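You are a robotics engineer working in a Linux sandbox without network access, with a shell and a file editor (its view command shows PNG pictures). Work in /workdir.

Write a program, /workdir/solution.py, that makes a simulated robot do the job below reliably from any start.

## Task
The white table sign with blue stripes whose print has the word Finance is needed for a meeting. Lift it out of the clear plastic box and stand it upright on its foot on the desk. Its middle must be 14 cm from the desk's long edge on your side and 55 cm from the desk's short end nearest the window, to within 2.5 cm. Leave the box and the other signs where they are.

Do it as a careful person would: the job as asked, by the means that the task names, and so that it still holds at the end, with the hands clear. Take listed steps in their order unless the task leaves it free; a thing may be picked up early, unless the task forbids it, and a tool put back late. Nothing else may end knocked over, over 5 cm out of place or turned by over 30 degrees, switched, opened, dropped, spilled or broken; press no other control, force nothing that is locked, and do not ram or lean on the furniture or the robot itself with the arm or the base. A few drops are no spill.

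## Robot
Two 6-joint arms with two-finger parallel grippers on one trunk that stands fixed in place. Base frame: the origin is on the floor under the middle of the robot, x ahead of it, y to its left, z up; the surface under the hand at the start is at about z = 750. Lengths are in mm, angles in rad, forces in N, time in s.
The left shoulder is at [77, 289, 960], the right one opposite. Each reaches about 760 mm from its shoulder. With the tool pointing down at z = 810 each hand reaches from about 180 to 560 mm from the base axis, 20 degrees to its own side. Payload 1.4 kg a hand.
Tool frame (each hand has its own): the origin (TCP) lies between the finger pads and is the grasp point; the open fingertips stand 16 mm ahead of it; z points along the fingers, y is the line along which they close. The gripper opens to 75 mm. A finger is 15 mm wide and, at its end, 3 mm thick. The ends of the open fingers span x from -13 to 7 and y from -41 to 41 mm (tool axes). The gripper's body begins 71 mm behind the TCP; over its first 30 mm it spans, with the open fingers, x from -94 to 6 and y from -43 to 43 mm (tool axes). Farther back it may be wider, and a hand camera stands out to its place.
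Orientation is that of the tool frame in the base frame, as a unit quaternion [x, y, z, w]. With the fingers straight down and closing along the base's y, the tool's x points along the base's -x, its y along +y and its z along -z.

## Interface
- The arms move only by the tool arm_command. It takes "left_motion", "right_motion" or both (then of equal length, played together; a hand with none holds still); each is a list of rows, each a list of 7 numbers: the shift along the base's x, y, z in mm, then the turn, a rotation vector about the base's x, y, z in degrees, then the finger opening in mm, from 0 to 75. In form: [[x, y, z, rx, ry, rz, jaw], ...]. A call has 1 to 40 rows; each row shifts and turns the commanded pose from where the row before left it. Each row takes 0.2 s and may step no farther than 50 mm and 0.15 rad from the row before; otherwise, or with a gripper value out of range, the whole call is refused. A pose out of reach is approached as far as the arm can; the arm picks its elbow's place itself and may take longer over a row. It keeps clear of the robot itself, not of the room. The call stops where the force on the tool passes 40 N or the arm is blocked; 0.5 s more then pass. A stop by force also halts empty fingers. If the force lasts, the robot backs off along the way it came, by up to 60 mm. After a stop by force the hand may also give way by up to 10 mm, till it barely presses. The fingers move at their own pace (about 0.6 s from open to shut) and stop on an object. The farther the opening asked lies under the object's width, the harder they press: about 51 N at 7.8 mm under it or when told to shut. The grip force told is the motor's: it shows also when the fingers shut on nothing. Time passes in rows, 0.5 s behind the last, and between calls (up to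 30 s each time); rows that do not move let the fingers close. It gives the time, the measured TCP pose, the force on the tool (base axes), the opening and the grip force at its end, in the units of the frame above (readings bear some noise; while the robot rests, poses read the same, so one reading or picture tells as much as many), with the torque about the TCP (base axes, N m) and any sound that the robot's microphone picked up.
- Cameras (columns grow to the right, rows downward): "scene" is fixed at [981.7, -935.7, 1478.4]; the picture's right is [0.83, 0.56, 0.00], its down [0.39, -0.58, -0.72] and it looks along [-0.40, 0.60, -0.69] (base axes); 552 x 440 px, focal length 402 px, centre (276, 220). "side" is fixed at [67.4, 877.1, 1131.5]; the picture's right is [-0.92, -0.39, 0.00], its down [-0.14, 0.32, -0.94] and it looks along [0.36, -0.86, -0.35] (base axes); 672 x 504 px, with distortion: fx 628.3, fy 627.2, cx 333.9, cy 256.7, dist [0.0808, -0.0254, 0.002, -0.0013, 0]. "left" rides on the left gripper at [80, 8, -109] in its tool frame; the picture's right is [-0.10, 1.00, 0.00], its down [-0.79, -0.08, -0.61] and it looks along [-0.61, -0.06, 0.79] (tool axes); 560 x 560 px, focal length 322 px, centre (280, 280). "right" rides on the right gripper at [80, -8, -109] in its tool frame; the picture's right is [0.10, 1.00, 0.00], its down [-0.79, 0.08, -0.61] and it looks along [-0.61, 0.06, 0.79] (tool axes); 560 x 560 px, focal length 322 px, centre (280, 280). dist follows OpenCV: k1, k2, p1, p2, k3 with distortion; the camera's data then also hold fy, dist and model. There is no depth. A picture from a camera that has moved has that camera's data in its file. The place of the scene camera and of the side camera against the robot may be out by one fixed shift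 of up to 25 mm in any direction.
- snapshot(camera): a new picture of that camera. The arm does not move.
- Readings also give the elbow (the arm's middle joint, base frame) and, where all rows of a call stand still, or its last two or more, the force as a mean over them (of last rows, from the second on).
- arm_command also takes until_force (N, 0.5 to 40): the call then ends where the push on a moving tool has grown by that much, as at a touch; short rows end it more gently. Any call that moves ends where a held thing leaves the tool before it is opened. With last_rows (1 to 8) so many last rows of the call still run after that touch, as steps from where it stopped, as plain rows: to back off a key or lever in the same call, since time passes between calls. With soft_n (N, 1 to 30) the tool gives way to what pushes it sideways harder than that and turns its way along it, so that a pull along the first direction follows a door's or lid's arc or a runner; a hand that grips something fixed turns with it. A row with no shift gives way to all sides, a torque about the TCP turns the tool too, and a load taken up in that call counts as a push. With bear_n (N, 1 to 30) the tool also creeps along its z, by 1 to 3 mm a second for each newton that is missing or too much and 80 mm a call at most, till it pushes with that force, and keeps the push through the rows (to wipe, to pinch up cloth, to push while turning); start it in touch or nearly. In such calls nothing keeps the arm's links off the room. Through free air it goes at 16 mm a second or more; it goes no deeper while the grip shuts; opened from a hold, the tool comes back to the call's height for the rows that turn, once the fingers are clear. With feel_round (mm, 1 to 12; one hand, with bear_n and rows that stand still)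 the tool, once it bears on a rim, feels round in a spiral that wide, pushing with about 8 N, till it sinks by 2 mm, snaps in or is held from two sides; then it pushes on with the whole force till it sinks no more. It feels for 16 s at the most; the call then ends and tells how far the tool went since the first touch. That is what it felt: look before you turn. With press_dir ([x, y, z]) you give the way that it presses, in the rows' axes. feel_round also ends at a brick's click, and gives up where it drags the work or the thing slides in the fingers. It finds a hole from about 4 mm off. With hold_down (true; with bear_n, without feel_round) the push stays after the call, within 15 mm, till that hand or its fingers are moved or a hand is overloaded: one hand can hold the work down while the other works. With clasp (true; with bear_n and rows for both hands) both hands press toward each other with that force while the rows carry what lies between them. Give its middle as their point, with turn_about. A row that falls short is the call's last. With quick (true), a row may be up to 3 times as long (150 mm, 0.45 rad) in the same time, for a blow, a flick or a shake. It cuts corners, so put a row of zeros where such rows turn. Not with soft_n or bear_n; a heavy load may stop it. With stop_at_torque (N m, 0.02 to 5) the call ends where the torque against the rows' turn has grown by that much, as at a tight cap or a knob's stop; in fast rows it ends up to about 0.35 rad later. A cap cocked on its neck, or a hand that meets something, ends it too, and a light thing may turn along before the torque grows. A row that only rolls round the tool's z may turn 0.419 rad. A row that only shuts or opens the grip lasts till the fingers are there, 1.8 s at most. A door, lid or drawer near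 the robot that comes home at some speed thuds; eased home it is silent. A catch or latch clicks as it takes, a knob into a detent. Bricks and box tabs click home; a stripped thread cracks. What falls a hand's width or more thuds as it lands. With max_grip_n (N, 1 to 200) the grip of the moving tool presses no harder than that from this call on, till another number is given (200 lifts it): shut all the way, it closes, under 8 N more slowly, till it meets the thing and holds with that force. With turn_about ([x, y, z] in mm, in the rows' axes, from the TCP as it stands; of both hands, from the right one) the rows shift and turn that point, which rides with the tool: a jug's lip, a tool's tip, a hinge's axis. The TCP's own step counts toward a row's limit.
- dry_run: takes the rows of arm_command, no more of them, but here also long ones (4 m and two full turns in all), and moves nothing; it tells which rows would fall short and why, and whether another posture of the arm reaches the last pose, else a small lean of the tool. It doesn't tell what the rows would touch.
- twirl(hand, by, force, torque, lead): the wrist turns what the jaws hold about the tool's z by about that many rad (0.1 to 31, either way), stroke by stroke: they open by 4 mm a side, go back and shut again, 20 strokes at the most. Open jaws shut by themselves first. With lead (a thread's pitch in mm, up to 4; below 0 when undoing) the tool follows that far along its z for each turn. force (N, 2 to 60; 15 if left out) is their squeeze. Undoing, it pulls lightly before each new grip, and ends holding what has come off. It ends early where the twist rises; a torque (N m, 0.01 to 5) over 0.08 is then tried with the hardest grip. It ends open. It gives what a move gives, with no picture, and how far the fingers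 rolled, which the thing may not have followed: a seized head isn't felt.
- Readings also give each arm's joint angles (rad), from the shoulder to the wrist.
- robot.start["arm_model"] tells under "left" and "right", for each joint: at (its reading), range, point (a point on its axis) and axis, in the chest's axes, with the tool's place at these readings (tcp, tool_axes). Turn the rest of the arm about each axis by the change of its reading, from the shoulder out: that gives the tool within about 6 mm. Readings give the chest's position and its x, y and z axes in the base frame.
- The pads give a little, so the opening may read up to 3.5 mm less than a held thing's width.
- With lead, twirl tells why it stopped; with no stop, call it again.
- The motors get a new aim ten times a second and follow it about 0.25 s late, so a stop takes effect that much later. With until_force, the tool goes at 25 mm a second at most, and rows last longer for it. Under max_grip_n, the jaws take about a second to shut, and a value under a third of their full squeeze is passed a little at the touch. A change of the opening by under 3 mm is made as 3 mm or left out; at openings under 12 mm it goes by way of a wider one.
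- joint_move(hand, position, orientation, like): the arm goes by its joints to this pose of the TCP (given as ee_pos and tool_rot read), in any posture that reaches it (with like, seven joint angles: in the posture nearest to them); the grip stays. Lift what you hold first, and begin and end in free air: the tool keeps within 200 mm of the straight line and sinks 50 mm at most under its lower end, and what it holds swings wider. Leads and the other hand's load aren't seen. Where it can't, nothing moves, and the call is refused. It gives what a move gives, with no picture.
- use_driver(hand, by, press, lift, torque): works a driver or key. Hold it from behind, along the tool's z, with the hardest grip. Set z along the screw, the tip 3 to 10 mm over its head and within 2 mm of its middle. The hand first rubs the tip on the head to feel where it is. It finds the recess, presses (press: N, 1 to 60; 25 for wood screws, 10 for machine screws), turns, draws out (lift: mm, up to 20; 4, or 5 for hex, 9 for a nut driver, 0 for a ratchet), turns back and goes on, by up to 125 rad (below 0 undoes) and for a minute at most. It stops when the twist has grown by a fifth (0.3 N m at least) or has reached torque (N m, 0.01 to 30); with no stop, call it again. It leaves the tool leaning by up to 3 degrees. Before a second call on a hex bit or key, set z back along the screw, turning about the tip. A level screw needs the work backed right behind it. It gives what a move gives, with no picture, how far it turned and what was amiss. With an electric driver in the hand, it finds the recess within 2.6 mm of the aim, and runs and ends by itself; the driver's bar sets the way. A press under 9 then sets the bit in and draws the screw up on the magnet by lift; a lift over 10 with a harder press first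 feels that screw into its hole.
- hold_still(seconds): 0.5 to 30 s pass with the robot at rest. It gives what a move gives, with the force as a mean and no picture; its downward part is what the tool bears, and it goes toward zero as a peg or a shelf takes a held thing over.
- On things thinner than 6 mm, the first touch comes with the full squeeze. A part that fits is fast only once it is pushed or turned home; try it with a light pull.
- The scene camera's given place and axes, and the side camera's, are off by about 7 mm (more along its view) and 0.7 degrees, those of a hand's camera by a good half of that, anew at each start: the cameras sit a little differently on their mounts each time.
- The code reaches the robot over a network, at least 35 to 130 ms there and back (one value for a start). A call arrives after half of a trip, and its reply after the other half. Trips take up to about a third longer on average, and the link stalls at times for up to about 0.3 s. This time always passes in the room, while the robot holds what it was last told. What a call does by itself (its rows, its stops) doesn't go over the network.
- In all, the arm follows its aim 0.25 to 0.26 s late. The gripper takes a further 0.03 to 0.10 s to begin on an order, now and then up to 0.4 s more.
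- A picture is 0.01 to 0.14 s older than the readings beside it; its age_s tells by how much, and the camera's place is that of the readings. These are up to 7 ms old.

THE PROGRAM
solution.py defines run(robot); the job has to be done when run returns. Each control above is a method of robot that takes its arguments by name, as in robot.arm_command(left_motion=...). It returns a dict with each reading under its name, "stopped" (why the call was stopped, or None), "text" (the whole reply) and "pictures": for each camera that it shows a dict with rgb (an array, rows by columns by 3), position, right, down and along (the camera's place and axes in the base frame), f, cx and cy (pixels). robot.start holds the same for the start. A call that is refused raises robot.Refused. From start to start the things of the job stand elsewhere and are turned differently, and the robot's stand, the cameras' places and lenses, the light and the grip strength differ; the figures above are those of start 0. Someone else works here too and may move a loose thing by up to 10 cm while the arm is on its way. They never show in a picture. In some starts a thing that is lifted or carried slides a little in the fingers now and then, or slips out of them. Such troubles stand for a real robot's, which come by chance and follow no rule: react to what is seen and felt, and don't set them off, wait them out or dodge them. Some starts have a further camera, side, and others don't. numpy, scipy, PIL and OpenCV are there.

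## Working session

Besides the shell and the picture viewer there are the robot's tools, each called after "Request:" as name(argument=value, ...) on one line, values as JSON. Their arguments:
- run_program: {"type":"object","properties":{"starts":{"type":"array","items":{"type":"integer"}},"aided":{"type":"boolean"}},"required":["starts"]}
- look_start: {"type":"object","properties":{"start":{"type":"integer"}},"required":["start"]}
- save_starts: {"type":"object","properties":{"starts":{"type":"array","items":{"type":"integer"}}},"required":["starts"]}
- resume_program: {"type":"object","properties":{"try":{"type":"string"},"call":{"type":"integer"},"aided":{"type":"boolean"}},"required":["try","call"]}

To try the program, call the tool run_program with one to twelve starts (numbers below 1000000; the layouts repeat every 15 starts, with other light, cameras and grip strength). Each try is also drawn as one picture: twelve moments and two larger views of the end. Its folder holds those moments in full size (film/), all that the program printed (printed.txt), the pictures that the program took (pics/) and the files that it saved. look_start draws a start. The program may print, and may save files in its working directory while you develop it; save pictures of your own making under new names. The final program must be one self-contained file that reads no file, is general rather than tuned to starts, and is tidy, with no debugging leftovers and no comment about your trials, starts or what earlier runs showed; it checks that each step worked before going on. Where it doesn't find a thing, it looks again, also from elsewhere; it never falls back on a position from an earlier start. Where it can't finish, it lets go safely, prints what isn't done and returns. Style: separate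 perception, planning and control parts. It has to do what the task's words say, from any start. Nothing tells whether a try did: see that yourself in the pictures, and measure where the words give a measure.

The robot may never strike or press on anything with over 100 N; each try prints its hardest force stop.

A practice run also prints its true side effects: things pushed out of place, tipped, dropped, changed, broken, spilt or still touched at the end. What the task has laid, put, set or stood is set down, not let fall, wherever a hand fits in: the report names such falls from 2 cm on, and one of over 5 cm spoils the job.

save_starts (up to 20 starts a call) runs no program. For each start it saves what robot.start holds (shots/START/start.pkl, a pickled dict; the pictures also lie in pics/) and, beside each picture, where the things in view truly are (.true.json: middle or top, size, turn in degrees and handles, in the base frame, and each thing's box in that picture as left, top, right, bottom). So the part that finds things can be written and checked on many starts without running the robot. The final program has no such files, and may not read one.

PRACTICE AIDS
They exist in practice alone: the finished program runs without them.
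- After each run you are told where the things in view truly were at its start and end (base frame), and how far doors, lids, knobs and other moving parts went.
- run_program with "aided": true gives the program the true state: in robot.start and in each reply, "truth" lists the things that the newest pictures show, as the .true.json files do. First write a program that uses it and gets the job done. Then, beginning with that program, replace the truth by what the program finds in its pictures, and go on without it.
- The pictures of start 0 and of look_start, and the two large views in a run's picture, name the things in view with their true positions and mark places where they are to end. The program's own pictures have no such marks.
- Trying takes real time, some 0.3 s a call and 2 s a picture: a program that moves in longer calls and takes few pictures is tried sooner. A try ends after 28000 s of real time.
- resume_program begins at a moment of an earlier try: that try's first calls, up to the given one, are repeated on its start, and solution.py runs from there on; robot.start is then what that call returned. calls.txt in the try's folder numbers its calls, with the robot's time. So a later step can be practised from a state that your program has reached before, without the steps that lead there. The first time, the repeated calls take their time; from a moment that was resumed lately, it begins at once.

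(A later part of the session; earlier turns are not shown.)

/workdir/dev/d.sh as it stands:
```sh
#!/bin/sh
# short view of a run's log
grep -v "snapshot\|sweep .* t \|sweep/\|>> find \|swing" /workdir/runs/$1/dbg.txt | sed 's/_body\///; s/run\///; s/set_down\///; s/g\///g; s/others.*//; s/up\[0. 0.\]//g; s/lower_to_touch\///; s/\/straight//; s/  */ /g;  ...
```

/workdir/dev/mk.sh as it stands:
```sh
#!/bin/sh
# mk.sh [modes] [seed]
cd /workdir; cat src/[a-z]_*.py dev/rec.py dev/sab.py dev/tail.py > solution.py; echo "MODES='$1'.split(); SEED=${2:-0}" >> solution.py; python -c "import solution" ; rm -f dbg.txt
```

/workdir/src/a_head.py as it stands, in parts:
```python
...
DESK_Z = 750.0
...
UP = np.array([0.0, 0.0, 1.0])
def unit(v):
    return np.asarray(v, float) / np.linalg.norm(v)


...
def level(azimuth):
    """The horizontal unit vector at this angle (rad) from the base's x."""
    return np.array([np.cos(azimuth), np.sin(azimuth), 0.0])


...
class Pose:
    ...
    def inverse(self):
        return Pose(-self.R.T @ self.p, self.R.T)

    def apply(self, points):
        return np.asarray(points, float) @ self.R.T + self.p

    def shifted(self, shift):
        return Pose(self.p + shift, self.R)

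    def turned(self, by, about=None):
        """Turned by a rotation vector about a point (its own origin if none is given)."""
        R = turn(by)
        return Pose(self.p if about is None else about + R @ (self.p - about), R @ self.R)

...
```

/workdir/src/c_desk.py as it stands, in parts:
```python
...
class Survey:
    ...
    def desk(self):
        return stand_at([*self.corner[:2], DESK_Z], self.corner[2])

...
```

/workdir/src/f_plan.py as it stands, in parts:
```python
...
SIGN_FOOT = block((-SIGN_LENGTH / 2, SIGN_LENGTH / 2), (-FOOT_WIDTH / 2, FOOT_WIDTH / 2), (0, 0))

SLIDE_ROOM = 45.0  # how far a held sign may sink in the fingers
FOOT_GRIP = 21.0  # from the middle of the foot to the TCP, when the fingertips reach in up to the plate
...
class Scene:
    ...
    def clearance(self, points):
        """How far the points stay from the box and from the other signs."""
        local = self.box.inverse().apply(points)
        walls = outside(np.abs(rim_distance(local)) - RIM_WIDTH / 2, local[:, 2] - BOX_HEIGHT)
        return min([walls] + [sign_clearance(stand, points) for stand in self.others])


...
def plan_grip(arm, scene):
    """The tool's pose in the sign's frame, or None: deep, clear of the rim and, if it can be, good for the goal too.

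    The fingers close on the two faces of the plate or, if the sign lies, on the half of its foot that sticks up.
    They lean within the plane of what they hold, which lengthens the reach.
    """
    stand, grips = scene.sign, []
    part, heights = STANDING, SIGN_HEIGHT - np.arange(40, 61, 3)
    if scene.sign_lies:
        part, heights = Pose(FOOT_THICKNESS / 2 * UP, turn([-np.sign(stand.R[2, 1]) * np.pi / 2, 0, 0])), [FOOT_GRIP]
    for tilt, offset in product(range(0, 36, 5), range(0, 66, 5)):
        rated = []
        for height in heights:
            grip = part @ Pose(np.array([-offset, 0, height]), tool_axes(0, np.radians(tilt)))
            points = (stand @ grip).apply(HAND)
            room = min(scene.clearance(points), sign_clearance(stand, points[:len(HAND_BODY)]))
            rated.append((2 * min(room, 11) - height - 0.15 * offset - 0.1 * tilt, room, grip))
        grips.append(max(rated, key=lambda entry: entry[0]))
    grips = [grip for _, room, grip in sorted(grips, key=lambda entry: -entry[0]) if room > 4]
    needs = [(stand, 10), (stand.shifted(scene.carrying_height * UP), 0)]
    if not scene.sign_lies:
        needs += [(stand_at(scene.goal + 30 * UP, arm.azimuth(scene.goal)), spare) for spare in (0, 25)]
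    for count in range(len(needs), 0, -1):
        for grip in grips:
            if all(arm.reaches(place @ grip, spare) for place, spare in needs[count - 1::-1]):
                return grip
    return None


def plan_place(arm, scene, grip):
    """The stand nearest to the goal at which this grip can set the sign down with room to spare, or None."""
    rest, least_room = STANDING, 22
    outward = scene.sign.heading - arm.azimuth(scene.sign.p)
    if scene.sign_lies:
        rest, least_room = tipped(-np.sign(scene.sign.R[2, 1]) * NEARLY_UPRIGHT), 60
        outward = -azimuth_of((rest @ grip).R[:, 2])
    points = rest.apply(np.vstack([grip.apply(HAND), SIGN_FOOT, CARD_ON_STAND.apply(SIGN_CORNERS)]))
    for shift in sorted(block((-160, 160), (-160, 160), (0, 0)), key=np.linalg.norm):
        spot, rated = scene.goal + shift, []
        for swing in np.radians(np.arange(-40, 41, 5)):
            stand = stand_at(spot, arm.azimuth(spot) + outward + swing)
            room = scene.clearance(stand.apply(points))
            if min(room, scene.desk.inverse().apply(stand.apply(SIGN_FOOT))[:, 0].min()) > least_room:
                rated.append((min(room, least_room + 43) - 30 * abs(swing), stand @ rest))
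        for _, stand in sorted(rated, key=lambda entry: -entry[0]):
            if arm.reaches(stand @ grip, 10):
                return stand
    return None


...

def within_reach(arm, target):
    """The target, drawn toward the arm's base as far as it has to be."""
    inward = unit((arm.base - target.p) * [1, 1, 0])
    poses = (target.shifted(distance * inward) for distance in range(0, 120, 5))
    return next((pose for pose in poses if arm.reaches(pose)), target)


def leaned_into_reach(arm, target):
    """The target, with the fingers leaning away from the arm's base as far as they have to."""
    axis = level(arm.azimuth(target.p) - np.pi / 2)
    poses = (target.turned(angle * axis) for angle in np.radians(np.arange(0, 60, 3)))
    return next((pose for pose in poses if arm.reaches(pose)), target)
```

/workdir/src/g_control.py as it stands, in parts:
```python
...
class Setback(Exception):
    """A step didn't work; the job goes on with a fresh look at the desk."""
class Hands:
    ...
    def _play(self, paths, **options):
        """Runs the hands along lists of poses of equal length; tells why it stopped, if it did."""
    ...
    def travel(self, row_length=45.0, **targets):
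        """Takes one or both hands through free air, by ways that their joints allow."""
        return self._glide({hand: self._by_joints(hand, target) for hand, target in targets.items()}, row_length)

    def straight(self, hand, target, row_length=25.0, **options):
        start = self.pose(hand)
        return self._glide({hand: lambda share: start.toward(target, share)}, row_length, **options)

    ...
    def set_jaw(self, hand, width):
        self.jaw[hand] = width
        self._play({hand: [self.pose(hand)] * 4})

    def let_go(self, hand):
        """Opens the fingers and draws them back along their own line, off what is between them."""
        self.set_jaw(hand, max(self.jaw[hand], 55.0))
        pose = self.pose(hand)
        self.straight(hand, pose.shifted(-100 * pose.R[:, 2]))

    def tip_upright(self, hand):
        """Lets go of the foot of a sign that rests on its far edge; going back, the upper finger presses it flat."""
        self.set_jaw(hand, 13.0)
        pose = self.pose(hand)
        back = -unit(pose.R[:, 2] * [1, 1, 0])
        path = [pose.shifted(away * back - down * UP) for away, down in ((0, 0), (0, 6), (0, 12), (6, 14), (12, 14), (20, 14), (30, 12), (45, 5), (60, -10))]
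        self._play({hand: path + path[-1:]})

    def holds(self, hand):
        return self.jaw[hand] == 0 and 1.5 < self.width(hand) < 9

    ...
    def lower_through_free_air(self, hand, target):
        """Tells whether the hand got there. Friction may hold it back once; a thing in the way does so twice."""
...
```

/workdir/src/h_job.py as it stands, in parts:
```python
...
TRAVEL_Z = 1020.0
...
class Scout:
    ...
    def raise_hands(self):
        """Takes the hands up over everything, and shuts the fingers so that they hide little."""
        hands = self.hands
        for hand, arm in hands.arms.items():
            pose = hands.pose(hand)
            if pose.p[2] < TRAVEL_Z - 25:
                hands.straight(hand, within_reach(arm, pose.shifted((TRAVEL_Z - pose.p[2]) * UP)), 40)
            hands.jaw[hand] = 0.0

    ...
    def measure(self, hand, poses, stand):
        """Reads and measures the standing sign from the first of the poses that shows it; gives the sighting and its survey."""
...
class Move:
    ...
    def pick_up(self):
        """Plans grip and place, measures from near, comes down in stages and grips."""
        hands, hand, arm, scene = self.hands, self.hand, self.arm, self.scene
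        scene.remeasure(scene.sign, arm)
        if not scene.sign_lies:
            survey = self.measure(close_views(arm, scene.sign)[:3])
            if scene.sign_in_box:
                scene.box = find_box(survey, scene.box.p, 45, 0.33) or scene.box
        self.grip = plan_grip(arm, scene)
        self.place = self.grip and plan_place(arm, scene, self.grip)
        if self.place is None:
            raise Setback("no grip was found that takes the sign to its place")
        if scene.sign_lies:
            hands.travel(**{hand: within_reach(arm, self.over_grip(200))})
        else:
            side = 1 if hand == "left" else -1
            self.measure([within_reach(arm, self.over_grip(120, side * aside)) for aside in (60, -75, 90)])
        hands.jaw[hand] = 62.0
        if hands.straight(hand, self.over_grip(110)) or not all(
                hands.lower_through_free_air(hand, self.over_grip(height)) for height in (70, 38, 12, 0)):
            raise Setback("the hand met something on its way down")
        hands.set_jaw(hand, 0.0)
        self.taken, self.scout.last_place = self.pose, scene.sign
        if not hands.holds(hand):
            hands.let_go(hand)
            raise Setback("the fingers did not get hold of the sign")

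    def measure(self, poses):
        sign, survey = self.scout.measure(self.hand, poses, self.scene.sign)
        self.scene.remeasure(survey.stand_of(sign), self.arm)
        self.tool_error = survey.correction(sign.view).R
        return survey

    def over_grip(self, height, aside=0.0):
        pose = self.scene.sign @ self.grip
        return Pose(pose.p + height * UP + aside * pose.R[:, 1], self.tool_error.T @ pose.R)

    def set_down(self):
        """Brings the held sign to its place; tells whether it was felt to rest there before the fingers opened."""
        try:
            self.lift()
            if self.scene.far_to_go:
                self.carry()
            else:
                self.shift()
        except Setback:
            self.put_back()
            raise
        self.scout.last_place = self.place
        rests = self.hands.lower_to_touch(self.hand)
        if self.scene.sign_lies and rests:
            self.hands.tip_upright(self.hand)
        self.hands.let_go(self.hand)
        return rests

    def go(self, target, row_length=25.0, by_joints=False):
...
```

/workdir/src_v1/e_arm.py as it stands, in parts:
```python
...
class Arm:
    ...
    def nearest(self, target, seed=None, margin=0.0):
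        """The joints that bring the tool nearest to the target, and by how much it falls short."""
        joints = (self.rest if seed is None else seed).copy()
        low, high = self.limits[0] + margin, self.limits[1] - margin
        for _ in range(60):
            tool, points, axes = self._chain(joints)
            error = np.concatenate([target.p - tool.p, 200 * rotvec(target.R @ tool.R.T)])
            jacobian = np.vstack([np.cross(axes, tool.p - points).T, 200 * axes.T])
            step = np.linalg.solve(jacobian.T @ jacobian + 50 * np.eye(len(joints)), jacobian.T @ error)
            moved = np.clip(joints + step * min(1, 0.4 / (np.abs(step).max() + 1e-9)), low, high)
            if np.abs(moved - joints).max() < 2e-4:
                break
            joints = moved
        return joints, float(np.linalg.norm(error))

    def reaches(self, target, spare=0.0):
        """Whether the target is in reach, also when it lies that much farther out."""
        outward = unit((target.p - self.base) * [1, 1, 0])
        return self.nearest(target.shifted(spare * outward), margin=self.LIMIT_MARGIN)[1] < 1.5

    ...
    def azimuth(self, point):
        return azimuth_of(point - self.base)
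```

```bash
cd /workdir; cp -r src src_v2; python - <<'E'
import re
def sub(f,a,b):
    s=open('src/'+f).read(); assert s.count(a)==1,(f,a,s.count(a)); open('src/'+f,'w').write(s.replace(a,b))
sub('e_arm.py',"""            step = np.linalg.solve(""","""            pull = jacobian.T @ error
            jacobian[:, (joints <= low) & (pull < 0) | (joints >= high) & (pull > 0)] = 0
            step = np.linalg.solve(""")
sub('f_plan.py',"""SLIDE_ROOM = 45.0""","""ROBOT_FRONT = 150.0  # the x up to which the robot's own body is in the way of a low hand
SLIDE_ROOM = 45.0""")
sub('f_plan.py',"""    needs = [(stand, 10), (stand.shifted(scene.carrying_height * UP), 0)]""",
"""    needs = [(stand, 10)] + [(stand.shifted(height * UP), 0) for height in (70, scene.carrying_height)]""")
sub('f_plan.py',"""            room = scene.clearance(stand.apply(points))
            if min(room, scene.desk.inverse().apply(stand.apply(SIGN_FOOT))[:, 0].min()) > least_room:
""","""            room = scene.clearance(stand.apply(points))
            to_edge = scene.desk.inverse().apply(stand.apply(SIGN_FOOT))[:, 0].min()
            if min(room, to_edge, stand.apply(points)[:, 0].min() - ROBOT_FRONT) > least_room:
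""")
s=open('src/f_plan.py').read(); i=s.index('def within_reach')
open('src/f_plan.py','w').write(s[:i]+'''def leaned_into_reach(arm, target):
    """The target, with the fingers leaning away from the arm's base or toward it as far as they have to."""
    axis = level(arm.azimuth(target.p) - np.pi / 2)
    poses = (target.turned(angle * axis) for angle in np.radians(sorted(range(57, -58, -3), key=abs)))
    return next((pose for pose in poses if arm.reaches(pose)), target)


def within_reach(arm, target):
    """The target, drawn toward the arm's base as far as it has to be, or leaned where that doesn't help."""
    inward = unit((arm.base - target.p) * [1, 1, 0])
    poses = (target.shifted(distance * inward) for distance in range(0, 120, 5))
    return next((pose for pose in poses if arm.reaches(pose)), None) or leaned_into_reach(arm, target)
''')
s=open('src/g_control.py').read(); i=s.index('    def tip_upright'); j=s.index('    def holds')
open('src/g_control.py','w').write(s[:i]+'''    def tip_upright(self, hand):
        """Lets go of the foot of a sign that rests on its far edge: the upper finger presses it flat, then leaves."""
        self.set_jaw(hand, 16.0)
        pose = self.pose(hand)
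        back, drop = -unit(pose.R[:, 2] * [1, 1, 0]), pose.p[2] - DESK_Z - 16
        way = ((0, 0), (0, 0.3), (0, 0.6), (2, 0.85), (6, 1), (14, 1), (25, 0.9), (38, 0.6), (50, 0), (50, -1))
        self._play({hand: [pose.shifted(away * back - share * drop * UP) for away, share in way]})

'''+s[j:])
sub('h_job.py',"""            pose = hands.pose(hand)
            if pose.p[2] < TRAVEL_Z - 25:
                hands.straight(hand, within_reach(arm, pose.shifted((TRAVEL_Z - pose.p[2]) * UP)), 40)
""","""            for ahead, slack in ((0, 25), (40, 50)):
                pose = hands.pose(hand)
                if pose.p[2] < TRAVEL_Z - slack:
                    hands.straight(hand, leaned_into_reach(arm, pose.shifted([ahead, 0, TRAVEL_Z - pose.p[2]])), 40)
            if hands.pose(hand).p[2] < TRAVEL_Z - 50:
                raise Setback(f"the {hand} hand could not be raised")
""")
sub('h_job.py',"""            self.hands.tip_upright(self.hand)
        self.hands.let_go(self.hand)
""","""            self.hands.tip_upright(self.hand)
        else:
            self.hands.let_go(self.hand)
""")
sub('h_job.py',"""            hands.travel(**{hand: within_reach(arm, self.over_grip(200))})
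        else:
            side = 1 if hand == "left" else -1
            self.measure([within_reach(arm, self.over_grip(120, side * aside)) for aside in (60, -75, 90)])
        hands.jaw[hand] = 62.0
        if hands.straight(hand, self.over_grip(110)) or not all(
                hands.lower_through_free_air(hand, self.over_grip(height)) for height in (70, 38, 12, 0)):
""","""            hands.travel(**{hand: leaned_into_reach(arm, self.over_grip(200))})
        else:
            side = 1 if hand == "left" else -1
            self.measure([within_reach(arm, self.over_grip(120, side * aside)) for aside in (60, -75, 90)])
        hands.jaw[hand] = 62.0
        over, *stages = (leaned_into_reach(arm, self.over_grip(height)) for height in (110, 70, 38, 12, 0))
        if hands.straight(hand, over) or not all(hands.lower_through_free_air(hand, stage) for stage in stages):
""")
E
cat dev/lib.py | head -30; cd dev; (time python t_plan.py s) 2>&1 | tail -20 & (python t_plan.py b > /tmp/b.txt; python t_plan.py d > /tmp/d.txt) ; wait; cat /tmp/b.txt /tmp/d.txt
```

```text
import glob,pickle,sys,time
sys.path.insert(0,'/workdir/dev')
for _f in sorted(glob.glob('/workdir/src/[a-z]_*.py')): exec(compile(open(_f).read(),_f,'exec'))
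from mont import mont
np.set_printoptions(precision=1,suppress=True,linewidth=170)
def things(t): return t['things'] if isinstance(t,dict) else t
def pics_of(run):
    for k,(tag,rep,last) in enumerate(pickle.load(open(run+'/log.pkl','rb'))):
        for c,p in (rep.get('pictures') or {}).items():
            if c!='side': yield k,tag,c,p,things(rep.get('truth') or []),last
def drawsigns(v,S):
    im=(255*(v.rgb/255)**0.75).astype(np.uint8).copy()
    for s in S:
        cv2.polylines(im,[(s.pixels*16).astype(np.int32)],True,(0,255,0) if s.reads>0.45 else (255,0,0),1,cv2.LINE_AA,4)
        cv2.putText(im,f'{s.match:.2f} {s.reads:.2f}',tuple(s.pixels.min(0).clip(12,470).astype(int).tolist()),0,.5,(255,255,0))
    return im
def mkview(c,p,last): return View(p,Pose(np.array(last[c+'_ee_pos']),Rotation.from_quat(last[c+'_tool_rot']).as_matrix()))
0 L off 65 z 58 tilt 30 room 11 lift 1 v2 -> [0. 0.] h-33 low 103 1s
1 L off 55 z 52 tilt 15 room 13 lift 1 v4 -> [0. 0.] h-53 low 120 1s
2 L off 60 z 50 tilt 10 room 11 lift 1 v4 -> [0. 0.] h-43 low 118 1s
3 L off 60 z 50 tilt 10 room 11 lift 1 v4 -> [0. 0.] h-37 low 118 1s
4 L off 65 z 58 tilt 35 room 7 lift 1 v4 -> [0. 0.] h-30 low 90 1s
5 L off 65 z 52 tilt 20 room 11 lift 1 v3 -> [0. 0.] h-38 low 117 1s
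6 L off 65 z 56 tilt 25 room 11 lift 1 v4 -> [0. 0.] h-47 low 113 1s
7 L off 60 z 50 tilt 10 room 11 lift 1 v4 -> [0. 0.] h-44 low 118 1s
8 L off 60 z 52 tilt 20 room 10 lift 1 v4 -> [0. 0.] h-50 low 117 1s
9 L off 60 z 50 tilt 10 room 11 lift 1 v4 -> [0. 0.] h-38 low 118 1s
10 L off 65 z 56 tilt 25 room 11 lift 1 v3 -> [0. 0.] h-47 low 113 1s
11 L off 55 z 56 tilt 20 room 11 lift 1 v4 -> [0. 0.] h-42 low 120 1s
12 L off 55 z 56 tilt 20 room 11 lift 1 v4 -> [0. 0.] h-41 low 120 1s
13 L off 65 z 58 tilt 30 room 11 lift 1 v4 -> [0. 0.] h-48 low 103 1s
14 L off 65 z 58 tilt 35 room 7 lift 1 v3 -> [0. 0.] h-42 low 90 1s

real	0m13.881s
user	0m13.748s
sys	0m0.046s
0 lying [569. 105.] 0 L off 55 z 2 tilt 0 room 8 lift 0 NOPLACE | 
1 lying [519. 209.] 180 L off -0 z 2 tilt 5 room 20 lift 0 -> [ 31. -14.] h20 low 29 0s | R off -0 z 50 tilt 0 room 113 lift 1 v4 -> [0. 0.] h24 low 120 0s
2 lying [472. 252.] 0 L off -0 z 2 tilt 10 room 9 lift 1 -> [ 24. -10.] h-91 low 29 0s | R off -0 z 50 tilt 0 room 89 lift 1 v2 -> [0. 0.] h92 low 120 1s
3 lying [519. 297.] 180 L off 60 z 2 tilt 10 room 7 lift 1 -> [29.  6.] h-17 low 29 0s | R off -0 z 50 tilt 0 room 81 lift 1 v3 -> [0. 0.] h-15 low 120 0s
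4 lying [619. 275.] 0 L off 60 z 2 tilt 10 room 7 lift 0 -> [ 4. 50.] h-96 low 29 1s | R off -0 z 50 tilt 0 room 82 lift 1 v2 -> [0. 0.] h37 low 120 1s
5 lying [569. 101.] 180 L off 65 z 2 tilt 10 room 7 lift 0 -> [ 34. -22.] h58 low 29 1s | R off -0 z 50 tilt 0 room 57 lift 1 v2 -> [0. 0.] h62 low 120 0s
6 lying [519. 245.] 0 L off 60 z 2 tilt 10 room 7 lift 1 -> [30. -4.] h-174 low 29 0s | R off -0 z 50 tilt 0 room 102 lift 1 v4 -> [0. 0.] h8 low 120 0s
7 lying [521. 190.] 180 L off -0 z 2 tilt 5 room 20 lift 0 -> [ 4. -2.] h65 low 29 0s | R off -0 z 50 tilt 0 room 74 lift 1 v4 -> [0. 0.] h66 low 120 0s
8 lying [569. 269.] 0 L off -0 z 2 tilt 10 room 9 lift 0 -> [13.  7.] h-133 low 29 0s | R off -0 z 50 tilt 0 room 101 lift 1 v4 -> [0. 0.] h46 low 120 0s
9 lying [519. 309.] 180 L off 60 z 2 tilt 10 room 7 lift 1 -> [29. 16.] h-16 low 29 1s | R off -0 z 50 tilt 0 room 80 lift 1 v3 -> [0. 0.] h-11 low 120 0s
10 lying [519. 104.] 0 L off 60 z 2 tilt 10 room 7 lift 1 NOPLACE | 
11 lying [519.  64.] 180 L off 60 z 2 tilt 10 room 7 lift 0 -> [ 84. -62.] h56 low 29 3s | R off -0 z 50 tilt 0 room 57 lift 1 v2 -> [0. 0.] h109 low 120 0s
12 lying [569. 216.] 0 L off -0 z 2 tilt 10 room 9 lift 0 -> [ 24. -21.] h-106 low 29 0s | R off -0 z 50 tilt 0 room 71 lift 1 v2 -> [0. 0.] h78 low 120 0s
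13 lying [569. 166.] 180 L off 60 z 2 tilt 10 room 7 lift 0 -> [30. -4.] h6 low 29 0s | R off -0 z 50 tilt 0 room 119 lift 1 v4 -> [0. 0.] h8 low 120 0s
14 lying [619. 248.] 0 L off 60 z 2 tilt 10 room 7 lift 0 -> [ 4. 19.] h-97 low 29 0s | R off -0 z 50 tilt 0 room 80 lift 1 v2 -> [0. 0.] h80 low 120 0s
0 lying [ 350. -184.] 90 R off -0 z 2 tilt 0 room 50 lift 1 -> [ 13. -57.] h-43 low 30 1s | R off -0 z 50 tilt 0 room 101 lift 1 v2 -> [0. 0.] h-34 low 120 0s
1 lying [ 342. -159.] 173 R off -0 z 2 tilt 0 room 139 lift 1 -> [54. -1.] h77 low 30 1s | R off -0 z 50 tilt 0 room 87 lift 1 v2 -> [0. 0.] h80 low 120 0s
2 lying [ 390. -190.] 169 R off -0 z 2 tilt 0 room 124 lift 1 -> [ 4. -1.] h74 low 30 0s | R off -0 z 50 tilt 0 room 73 lift 1 v2 -> [0. 0.] h75 low 120 0s
3 lying [ 372. -149.] 44 R off -0 z 2 tilt 0 room 83 lift 1 -> [64. 30.] h-87 low 30 1s | R off -0 z 50 tilt 0 room 83 lift 1 v2 -> [0. 0.] h93 low 120 0s
4 lying [ 530. -173.] 150 R off -0 z 2 tilt 15 room 109 lift 1 -> [ 4. 49.] h82 low 28 1s | R off -0 z 50 tilt 0 room 82 lift 1 v2 -> [0. 0.] h35 low 120 0s
5 lying [ 328. -108.] 127 R off -0 z 2 tilt 0 room 84 lift 1 -> [13.  3.] h136 low 30 0s | R off -0 z 50 tilt 0 room 99 lift 1 v2 -> [0. 0.] h-43 low 120 0s
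6 lying [ 361. -173.] 91 R off -0 z 2 tilt 0 room 99 lift 1 -> [64. 10.] h-90 low 30 1s | R off -0 z 50 tilt 0 room 79 lift 1 v2 -> [0. 0.] h90 low 120 0s
7 lying [ 468. -162.] 109 R off -0 z 2 tilt 0 room 91 lift 1 -> [ 4. -1.] h74 low 30 0s | R off -0 z 50 tilt 0 room 79 lift 1 v2 -> [0. 0.] h75 low 120 0s
8 lying [ 370. -230.] 52 R off -0 z 2 tilt 0 room 97 lift 1 -> [ 4. 11.] h-77 low 30 0s | R off -0 z 50 tilt 0 room 95 lift 1 v2 -> [0. 0.] h102 low 120 0s
9 lying [304. -51.] 110 R off -0 z 2 tilt 0 room 109 lift 1 -> [64. 40.] h-91 low 30 2s | R off -0 z 50 tilt 0 room 82 lift 1 v2 -> [0. 0.] h129 low 120 0s
10 lying [ 280. -158.] 151 R off -0 z 2 tilt 0 room 68 lift 1 -> [ 54. -41.] h77 low 30 1s | R off -0 z 50 tilt 0 room 72 lift 1 v2 -> [0. 0.] h125 low 120 0s
11 lying [ 429. -248.] 117 R off -0 z 2 tilt 0 room 68 lift 1 -> [ 54. -71.] h75 low 30 2s | R off -0 z 50 tilt 0 room 73 lift 1 v2 -> [0. 0.] h130 low 120 0s
12 lying [ 356. -107.] -28 R off -0 z 2 tilt 35 room 53 lift 1 -> [13.  3.] h-46 low 21 0s | R off -0 z 50 tilt 0 room 103 lift 1 v2 -> [0. 0.] h-46 low 120 0s
13 lying [ 382. -119.] -43 R off -0 z 2 tilt 0 room 67 lift 0 -> [ 4. 11.] h-75 low 30 0s | R off -0 z 50 tilt 0 room 73 lift 1 v2 -> [0. 0.] h-76 low 120 0s
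14 lying [ 535. -153.] 112 R off -0 z 2 tilt 5 room 73 lift 1 -> [ 4. 20.] h89 low 29 0s | R off -0 z 50 tilt 0 room 79 lift 1 v2 -> [0. 0.] h87 low 120 0s
```

```bash
cd /workdir; sed -i 's/block((-160, 160), (-160, 160), (0, 0))/block((-160, 260), (-260, 160), (0, 0))/' src/f_plan.py; cd dev; python t_plan.py b | grep -E "^(0|10|11) "; cd ..; dev/mk.sh "box" 1
```

```text
0 lying [569. 105.] 0 L off 55 z 2 tilt 0 room 8 lift 0 NOPLACE | 
10 lying [519. 104.] 0 L off 60 z 2 tilt 10 room 7 lift 1 NOPLACE | 
11 lying [519.  64.] 180 L off 60 z 2 tilt 10 room 7 lift 0 -> [ 84. -62.] h56 low 29 3s | R off -0 z 50 tilt 0 room 57 lift 1 v2 -> [0. 0.] h109 low 120 0s
```

Request:
run_program(starts=[61,62,63,64], aided=true)

```text
start 61: the program ran to its end; ended at 192 s after 121 calls; force stops 0; side effects: sign tipped; sign was dropped, not set down; table sign was let fall 9 cm into its place; picture: runs/019_start61/film.png
truly, at the start (base frame, mm): table sign middle [520.0, 238.0, 808.0], turned 0.0 degrees; right desk top [490.0, -130.0, 750.0], turned -90.0 degrees; left latch of the clear box middle [517.0, 448.0, 860.0], turned to 158.0 degrees (shut 0.0, open 158.0); right latch of the clear box middle [521.0, 32.0, 860.0], turned to 158.0 degrees (shut 0.0, open 158.0); table sign middle [600.0, 650.0, 804.0], turned -76.0 degrees; clear storage box middle [519.0, 240.0, 822.0], turned -89.0 degrees; table sign middle [396.0, -403.0, 804.0], turned 174.0 degrees
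truly, at the end (base frame, mm): table sign middle [522.0, 280.0, 768.0], turned 1.0 degrees; right desk top [490.0, -130.0, 750.0], turned -90.0 degrees; clear storage box middle [513.0, 240.0, 822.0], turned -90.0 degrees; left latch of the clear box middle [514.0, 448.0, 860.0], turned to 158.0 degrees (shut 0.0, open 158.0); right latch of the clear box middle [511.0, 32.0, 860.0], turned to 158.0 degrees (shut 0.0, open 158.0); table sign middle [396.0, -403.0, 804.0], turned 174.0 degrees
truly, parts that move: left latch of the clear box turns from 0 (shut) to 158 (open) degrees: 158 at the start, 158 to 158 on the way, 158 at the end; right latch of the clear box turns from 0 (shut) to 158 (open) degrees: 158 at the start, 158 to 158 on the way, 158 at the end
Setback: TOPPLED.
Setback: the sign slipped out of the fingers.
Setback: the sign slipped out of the fingers.
Setback: the sign slipped out of the fingers.
Not done: the sign lies 577 mm from its place.

start 62: the program ran to its end; ended at 193 s after 124 calls; force stops 0; side effects: none; picture: runs/019_start62/film.png
truly, at the start (base frame, mm): table sign middle [473.0, 219.0, 808.0], turned 0.0 degrees; right desk top [540.0, -80.0, 750.0], turned -90.0 degrees; clear storage box middle [472.0, 221.0, 822.0], turned -89.0 degrees; right latch of the clear box middle [474.0, 13.0, 860.0], turned to 158.0 degrees (shut 0.0, open 158.0); left latch of the clear box middle [470.0, 429.0, 860.0], turned to 158.0 degrees (shut 0.0, open 158.0); table sign middle [349.0, -421.0, 804.0], turned 174.0 degrees; table sign middle [664.0, -230.0, 804.0], turned -67.0 degrees
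truly, at the end (base frame, mm): table sign middle [393.0, -156.0, 804.0], turned 66.0 degrees; right desk top [540.0, -80.0, 750.0], turned -90.0 degrees; clear storage box middle [472.0, 219.0, 822.0], turned -90.0 degrees; left latch of the clear box middle [470.0, 427.0, 860.0], turned to 158.0 degrees (shut 0.0, open 158.0); table sign middle [349.0, -421.0, 804.0], turned 174.0 degrees; right latch of the clear box middle [473.0, 11.0, 860.0], turned to 158.0 degrees (shut 0.0, open 158.0)
truly, parts that move: right latch of the clear box turns from 0 (shut) to 158 (open) degrees: 158 at the start, 158 to 158 on the way, 158 at the end; left latch of the clear box turns from 0 (shut) to 158 (open) degrees: 158 at the start, 158 to 158 on the way, 158 at the end; right pedestal top drawer slides from 0 (shut) to 360 (open) mm: 0 at the start, 0 to 0 on the way, 0 at the end; earbud case lid turns from 0 (shut) to 100 (open) degrees: -0 at the start, -0 to -0 on the way, -0 at the end; right cable flap turns from 0 (shut) to 100 (open) degrees: -0 at the start, -0 to -0 on the way, -0 at the end
Setback: TOPPLED.
Done: the sign stands 5 mm from its place.

start 63: the program ran to its end; ended at 201 s after 126 calls; force stops 0; side effects: none; picture: runs/019_start63/film.png
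truly, at the start (base frame, mm): table sign middle [520.0, 326.0, 808.0], turned 0.0 degrees; right desk top [490.0, -80.0, 750.0], turned -90.0 degrees; left latch of the clear box middle [517.0, 536.0, 860.0], turned to 158.0 degrees (shut 0.0, open 158.0); right latch of the clear box middle [521.0, 120.0, 860.0], turned to 158.0 degrees (shut 0.0, open 158.0); table sign middle [396.0, -315.0, 804.0], turned 174.0 degrees; clear storage box middle [519.0, 328.0, 822.0], turned -89.0 degrees
truly, at the end (base frame, mm): table sign middle [344.0, -155.0, 804.0], turned -172.0 degrees; right desk top [490.0, -80.0, 750.0], turned -90.0 degrees; right latch of the clear box middle [521.0, 120.0, 860.0], turned to 158.0 degrees (shut 0.0, open 158.0); clear storage box middle [518.0, 328.0, 822.0], turned -89.0 degrees; table sign middle [396.0, -315.0, 804.0], turned 174.0 degrees; left latch of the clear box middle [515.0, 536.0, 860.0], turned to 158.0 degrees (shut 0.0, open 158.0)
truly, parts that move: left latch of the clear box turns from 0 (shut) to 158 (open) degrees: 158 at the start, 158 to 158 on the way, 158 at the end; right latch of the clear box turns from 0 (shut) to 158 (open) degrees: 158 at the start, 158 to 158 on the way, 158 at the end; right cable flap turns from 0 (shut) to 100 (open) degrees: -0 at the start, -0 to -0 on the way, -0 at the end; earbud case lid turns from 0 (shut) to 100 (open) degrees: -0 at the start, -0 to -0 on the way, -0 at the end
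Setback: TOPPLED.
Done: the sign stands 5 mm from its place.

start 64: the program ran to its end; ended at 231 s after 142 calls; force stops 0; side effects: none; picture: runs/019_start64/film.png
truly, at the start (base frame, mm): table sign middle [620.0, 242.0, 808.0], turned 0.0 degrees; right desk top [590.0, -180.0, 750.0], turned -90.0 degrees; right latch of the clear box middle [621.0, 36.0, 860.0], turned to 158.0 degrees (shut 0.0, open 158.0); table sign middle [496.0, -399.0, 804.0], turned 174.0 degrees; left latch of the clear box middle [617.0, 452.0, 860.0], turned to 158.0 degrees (shut 0.0, open 158.0)
truly, at the end (base frame, mm): table sign middle [437.0, -253.0, 804.0], turned -7.0 degrees; right desk top [590.0, -180.0, 750.0], turned -90.0 degrees; clear storage box middle [619.0, 244.0, 822.0], turned -89.0 degrees; left latch of the clear box middle [617.0, 452.0, 860.0], turned to 158.0 degrees (shut 0.0, open 158.0); right latch of the clear box middle [621.0, 36.0, 860.0], turned to 158.0 degrees (shut 0.0, open 158.0); table sign middle [496.0, -399.0, 804.0], turned 174.0 degrees
truly, parts that move: right latch of the clear box turns from 0 (shut) to 158 (open) degrees: 158 at the start, 158 to 158 on the way, 158 at the end; left latch of the clear box turns from 0 (shut) to 158 (open) degrees: 158 at the start, 158 to 158 on the way, 158 at the end
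Setback: TOPPLED.
Setback: the hand met something on its way down.
Done: the sign stands 4 mm from its place.
```

```bash
cd /workdir; dev/d.sh 019_start61 200 | sed -n '/TOPPLED/,$p' | head -80; python dev/sum.py 019
```

```text
PRINT Setback: TOPPLED.
 32 look_round/raise_hands l t 48.8 n 3 d [0. 0. 73.8] at [454.3 198.8 1027.8] F [-2.9, 0.6, -1.1] w 75.1 | S [519. 202. 768.] y2 t103 foot732
 >> find_box [514.9 247.2 750. ] h2 
 >> look_round goal [328.7 -205.8 750. ] sign [512.3 264.6 775.5] h-176 up[4.3 -55.6] box [514.9 247.2 750. ] h2 
 >> plan_grip off 65 depth 106 tilt 10
 >> plan_place [357.1 -219.8 764. ] h-22 up[-12. -29.7]
 47 pick_up/travel l t 73.1 n 16 d [52.5 11.8 -69.9] at [446.2 252.2 999.6] F [1.1, 0.4, 1.4] w 0.0 | S [519. 202. 768.] y2 t103 foot732
 48 pick_up l t 75.0 n 7 d [1.8 0.7 -94.1] at [450.9 252.5 909.3] F [0.2, -0.2, 1.6] w 62.5 | S [519. 202. 768.] y2 t103 foot732
 49 pick_up/<genexpr>/lower_through_free_air l t 77.6 n 6 d [-2.9 0.4 -43.8] at [447.4 252.6 864.4] F [-0.4, 0.2, 1.5] w 62.5 | S [519. 202. 768.] y2 t103 foot732
 50 pick_up/<genexpr>/lower_through_free_air l t 79.6 n 4 d [0.6 0.3 -30.9] at [447.8 252.4 833. ] F [0.7, -0.4, 1.7] w 62.5 | S [519. 202. 768.] y2 t103 foot732
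 51 pick_up/<genexpr>/lower_through_free_air l t 81.4 n 3 d [0.2 0.5 -25.5] at [448.1 252.6 807.6] F [-0.1, -0.3, 2.1] w 62.5 | S [519. 202. 768.] y2 t103 foot732
 52 pick_up/<genexpr>/lower_through_free_air l t 82.7 n 3 d [-0.1 0.3 -12.1] at [447.8 252.3 799.7] F [0.8, 0.3, 3.7] w 62.5 | S [519. 202. 768.] y2 t103 foot732
 53 pick_up/set_jaw l t 84.3 n 3 d [0. 0. 0.] at [447.5 252.8 797.7] F [-1.0, 0.2, 3.2] w 4.0 | S [518. 211. 768.] y0 t103 foot732
 54 h/lift/go l t 85.7 n 5 d [0. 0. 64.8] at [443.9 254.6 851.1] F [1.9, -1.0, -2.6] w 0.0 stopped in row 5 (left hand): the held thing left the tool; the commanded pose is now the measured one | S [5
 >> lower_to_touch False
 55 h/put_back/let_go/set_jaw l t 87.2 n 3 d [0. 0. 0.] at [443.8 254.4 850.7] F [-1.1, 0.3, 0.1] w 55.3 | S [508. 219. 768.] y0 t103 foot732
 56 h/put_back/let_go l t 89.2 n 7 d [-13. -24.7 96. ] at [429.3 230.5 938.7] F [0.2, -0.5, -1.8] w 55.3 | S [508. 219. 768.] y0 t103 foot732
PRINT Setback: the sign slipped out of the fingers.
 57 look_round/raise_hands l t 90.6 n 4 d [0. 0. 81.3] at [429.3 230.9 1023.6] F [-1.3, 0.2, -2.2] w 55.3 | S [508. 219. 768.] y0 t103 foot732
 >> find_box [514.9 241.2 750. ] h2 
 >> look_round goal [327.7 -203.2 750. ] sign [503.8 276.1 775.9] h-178 up[2. -55.8] box [514.9 241.2 750. ] h2 
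 >> plan_grip off 60 depth 106 tilt 10
 >> plan_place [356.1 -217.2 764. ] h-22 up[-11.9 -29.7]
 72 pick_up/travel l t 114.6 n 15 d [53.4 26.7 -79.1] at [442.4 267.7 997.2] F [-3.9, 2.0, -1.9] w 0.0 | S [508. 219. 768.] y0 t103 foot732
 73 pick_up l t 116.6 n 7 d [1.7 -0.4 -91.3] at [447.3 266.7 910.1] F [0.1, 0.2, 1.8] w 62.3 | S [508. 219. 768.] y0 t103 foot732
 74 pick_up/<genexpr>/lower_through_free_air l t 119.2 n 6 d [-3.2 0.6 -44.2] at [446.5 266.6 865. ] F [0.8, 0.3, 1.4] w 62.3 | S [508. 219. 768.] y0 t103 foot732
 75 pick_up/<genexpr>/lower_through_free_air l t 121.2 n 5 d [-2.4 0.7 -31.1] at [442.4 266.7 833.5] F [0.8, 0.0, 1.4] w 62.3 | S [508. 219. 768.] y0 t103 foot732
 76 pick_up/<genexpr>/lower_through_free_air l t 123.0 n 3 d [1.7 0.6 -25.6] at [442.7 267.4 808.7] F [-0.2, 0.0, 2.3] w 62.3 | S [508. 219. 768.] y0 t103 foot732
 77 pick_up/<genexpr>/lower_through_free_air l t 124.3 n 3 d [1.4 -0.1 -12.8] at [445.2 266.9 798.5] F [-1.1, -0.1, 4.0] w 62.1 | S [508. 219. 768.] y0 t103 foot732
 78 pick_up/set_jaw l t 125.9 n 3 d [0. 0. 0.] at [446.1 268. 798. ] F [-0.1, -0.6, 3.7] w 4.0 | S [509. 223. 768.] y-2 t102 foot732
 79 h/lift/go l t 127.8 n 5 d [0. 0. 64.8] at [439.2 269.5 847.5] F [-0.3, 0.3, 0.0] w 0.0 stopped in row 5 (left hand): the held thing left the tool; the commanded pose is now the measured one | S [5
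 >> lower_to_touch False
 80 h/put_back/let_go/set_jaw l t 129.6 n 3 d [0. 0. 0.] at [439.2 269.8 847.6] F [0.1, 0.0, -0.4] w 54.5 | S [508. 236. 768.] y-1 t103 foot732
 81 h/put_back/let_go l t 131.5 n 7 d [-14.5 -24.1 96. ] at [423.5 247.6 936.5] F [0.4, 1.0, -2.1] w 54.5 | S [508. 236. 768.] y-1 t103 foot732
PRINT Setback: the sign slipped out of the fingers.
 82 look_round/raise_hands l t 133.1 n 5 d [0. 0. 83.5] at [423.3 245.6 1028.5] F [-3.1, 1.6, -2.5] w 54.5 | S [508. 236. 768.] y-1 t103 foot732
 >> find_box [514.9 244.2 750. ] h2 
 >> look_round goal [328.6 -205.8 750. ] sign [507.2 293.1 776. ] h-179 up[0.6 -55.8] box [514.9 244.2 750. ] h2 
 >> plan_grip off 65 depth 106 tilt 10
 >> plan_place [357. -219.8 764. ] h-22 up[-12. -29.7]
 97 pick_up/travel l t 157.0 n 15 d [50.7 40.1 -73. ] at [441. 283. 997.5] F [-5.0, 1.6, -1.4] w 0.0 | S [508. 236. 768.] y-1 t103 foot732
 98 pick_up l t 159.0 n 7 d [1.3 2.7 -91.5] at [444.9 283.8 909.3] F [-0.9, 0.2, 1.4] w 61.7 | S [508. 236. 768.] y-1 t103 foot732
 99 pick_up/<genexpr>/lower_through_free_air l t 161.5 n 5 d [-2.6 1.9 -43.3] at [441.2 284.2 867.2] F [0.1, 0.3, 2.7] w 61.7 | S [508. 236. 768.] y-1 t103 foot732
100 pick_up/<genexpr>/lower_through_free_air l t 163.6 n 5 d [1.1 1.5 -33.2] at [443.8 285.3 833.3] F [1.5, -0.6, 1.5] w 61.7 | S [508. 236. 768.] y-1 t103 foot732
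101 pick_up/<genexpr>/lower_through_free_air l t 165.4 n 3 d [-1.5 0.4 -25.3] at [444.3 286.9 808.5] F [0.5, -0.7, 0.6] w 61.7 | S [508. 236. 768.] y-1 t103 foot732
102 pick_up/<genexpr>/lower_through_free_air l t 166.7 n 3 d [-2. -1.2 -12.5] at [442.9 286.9 798.9] F [-0.3, 0.3, 4.3] w 61.6 | S [508. 236. 768.] y-1 t103 foot732
103 pick_up/set_jaw l t 168.2 n 3 d [0. 0. 0.] at [443.1 287.6 798. ] F [0.0, 0.1, 2.9] w 4.0 | S [508. 239. 768.] y-4 t102 foot732
104 h/lift/go l t 169.8 n 5 d [0. 0. 64.8] at [433.1 287.7 843.6] F [0.7, 0.1, -3.1] w 4.0 | S [497. 241. 810.] y-3 t102 foot770
105 h/lift/go l t 172.3 n 12 d [10. -0.1 170.4] at [443. 286.9 969.4] F [0.4, 0.2, 0.1] w 0.0 stopped in row 8 (left hand): the held thing left the tool; the commanded pose is now the measured one | S
 >> lower_to_touch False
106 h/put_back/let_go/set_jaw l t 173.8 n 3 d [0. 0. 0.] at [443. 286.9 969.5] F [-0.7, 0.7, -0.4] w 54.7 | S [522. 280. 768.] y1 t103 foot732
107 h/put_back/let_go l t 175.4 n 7 d [-17.3 -23.1 95.7] at [433.1 268.5 1041.2] F [0.5, -0.4, 0.5] w 54.7 REACH | S [522. 280. 768.] y1 t103 foot732
PRINT Setback: the sign slipped out of the fingers.
 >> find_box [508.9 241.2 750. ] h2 
 >> look_round goal [328.8 -210.9 750. ] sign [515.5 335.2 775.8] h-177 up[3.4 -55.7] box [508.9 241.2 750. ] h2 
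PRINT Not done: the sign lies 577 mm from its place.
019_start61 SABOTAGE box | seen[190. 451.] g55/55/15 dz-5 SETBACK: TOPPLED. | seen[184. 470.] g65/106/10 dz30 53t103f-18 rel[168. 419.] SETBACK: THE SIGN SLIPPED OUT OF THE FINGERS. | seen[176. 479.] g60/106/10 dz30 50t103f-18 rel[168. 436.] SETBACK: THE SIGN SLIPPED OUT OF THE FINGERS. | seen[179. 499.] g65/106/10 dz30 4t102f20 171t103f-18 rel[182. 480.] SETBACK: THE SIGN SLIPPED OUT OF THE FINGERS. | seen[187. 546.] NOT DONE: THE SIGN LIES 577 MM FROM ITS PLACE.
019_start62 SABOTAGE box | seen[ 81. 364.] g65/58/10 dz-6 SETBACK: TOPPLED. | seen[ 86. 367.] g65/106/10 dz31 3t103f21 -1t102f204 0t102f233 -48t38f236 -49t35f131 -49t36f30 -48t36f0 | seen[31.  6.] g-0/58/0 dz-4 1t3f7 2t0f33 1t1f29 rel[ 3. -6.] | seen[ 4. -3.]
019_start63 SABOTAGE box | seen[180. 469.] g60/58/10 dz-5 SETBACK: TOPPLED. | seen[185. 475.] g-0/106/5 dz31 2t105f33 5t101f161 7t102f165 185t0f0 96t0f0 -11t0f0 -20t0f0 | seen[ 64. -18.] g-0/58/0 dz-5 1t2f13 1t0f33 1t0f30 rel[ 4. -5.] | seen[ 5. -2.]
019_start64 SABOTAGE box | seen[180. 488.] g65/49/30 dz1 SETBACK: TOPPLED. | seen[168. 488.] g65/106/10 SETBACK: THE HAND MET SOMETHING ON ITS WAY DOWN. | seen[168. 484.] g65/106/10 dz29 5t104f13 -22t99f201 -26t100f222 -60t35f272 -59t35f136 -60t35f41 -60t34f14 | seen[29. -1.] g-0/58/0 dz-6 1t2f8 0t1f33 1t0f30 rel[-3. -3.] | seen[-3.  2.]
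```

```bash
cd /workdir; python - <<'E'
def sub(f,a,b):
    s=open('src/'+f).read(); assert s.count(a)==1,(f,a,s.count(a)); open('src/'+f,'w').write(s.replace(a,b))
sub('f_plan.py',"""    needs = [(stand, 10)] + [(stand.shifted(height * UP), 0) for height in (70, scene.carrying_height)]
    if not scene.sign_lies:
""","""    needs = [(stand, 10)]
    if not scene.sign_lies:
        needs += [(stand.shifted(scene.carrying_height * UP), 0)]
""")
E
cd dev; python t_plan.py b; cd ..;  dev/mk.sh "box" 1
```

```text
0 lying [569. 105.] 0 L off 50 z 2 tilt 0 room 8 lift 0 -> [  14. -101.] h-110 low 30 3s | R off -0 z 50 tilt 0 room 91 lift 1 v2 -> [0. 0.] h127 low 120 0s
1 lying [519. 209.] 180 L off -0 z 2 tilt 5 room 20 lift 0 -> [ 31. -14.] h20 low 29 0s | R off -0 z 50 tilt 0 room 113 lift 1 v4 -> [0. 0.] h24 low 120 0s
2 lying [472. 252.] 0 L off -0 z 2 tilt 0 room 30 lift 0 -> [ 24. -11.] h-103 low 30 0s | R off -0 z 50 tilt 0 room 83 lift 1 v2 -> [0. 0.] h80 low 120 0s
3 lying [519. 297.] 180 L off -0 z 2 tilt 0 room 30 lift 0 -> [30. -4.] h-0 low 30 0s | R off -0 z 50 tilt 0 room 88 lift 1 v4 -> [0. 0.] h3 low 120 0s
4 lying [619. 275.] 0 L off 60 z 2 tilt 10 room 7 lift 0 -> [ 4. 50.] h-96 low 29 1s | R off -0 z 50 tilt 0 room 82 lift 1 v2 -> [0. 0.] h37 low 120 0s
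5 lying [569. 101.] 180 L off 60 z 2 tilt 10 room 7 lift 0 -> [ 34. -22.] h58 low 29 1s | R off -0 z 50 tilt 0 room 57 lift 1 v2 -> [0. 0.] h62 low 120 0s
6 lying [519. 245.] 0 L off -0 z 2 tilt 0 room 30 lift 0 -> [30. -4.] h-176 low 30 0s | R off -0 z 50 tilt 0 room 102 lift 1 v4 -> [0. 0.] h6 low 120 0s
7 lying [521. 190.] 180 L off -0 z 2 tilt 5 room 20 lift 0 -> [ 4. -2.] h65 low 29 0s | R off -0 z 50 tilt 0 room 74 lift 1 v4 -> [0. 0.] h66 low 120 0s
8 lying [569. 269.] 0 L off -0 z 2 tilt 10 room 9 lift 0 -> [13.  7.] h-133 low 29 0s | R off -0 z 50 tilt 0 room 101 lift 1 v4 -> [0. 0.] h46 low 120 0s
9 lying [519. 309.] 180 L off -0 z 2 tilt 0 room 30 lift 0 -> [30. -4.] h-0 low 30 0s | R off -0 z 50 tilt 0 room 76 lift 1 v4 -> [0. 0.] h3 low 120 0s
10 lying [519. 104.] 0 L off -0 z 2 tilt 0 room 30 lift 0 -> [ 30. -94.] h-174 low 30 3s | R off -0 z 50 tilt 0 room 152 lift 1 v4 -> [0. 0.] h9 low 120 0s
11 lying [519.  64.] 180 L off 60 z 2 tilt 10 room 7 lift 0 -> [ 84. -62.] h56 low 29 3s | R off -0 z 50 tilt 0 room 57 lift 1 v2 -> [0. 0.] h109 low 120 0s
12 lying [569. 216.] 0 L off -0 z 2 tilt 10 room 9 lift 0 -> [ 24. -21.] h-106 low 29 0s | R off -0 z 50 tilt 0 room 71 lift 1 v2 -> [0. 0.] h78 low 120 0s
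13 lying [569. 166.] 180 L off 60 z 2 tilt 10 room 7 lift 0 -> [30. -4.] h6 low 29 0s | R off -0 z 50 tilt 0 room 119 lift 1 v4 -> [0. 0.] h8 low 120 0s
14 lying [619. 248.] 0 L off 60 z 2 tilt 10 room 7 lift 0 -> [ 4. 19.] h-97 low 29 0s | R off -0 z 50 tilt 0 room 80 lift 1 v2 -> [0. 0.] h80 low 120 0s
```

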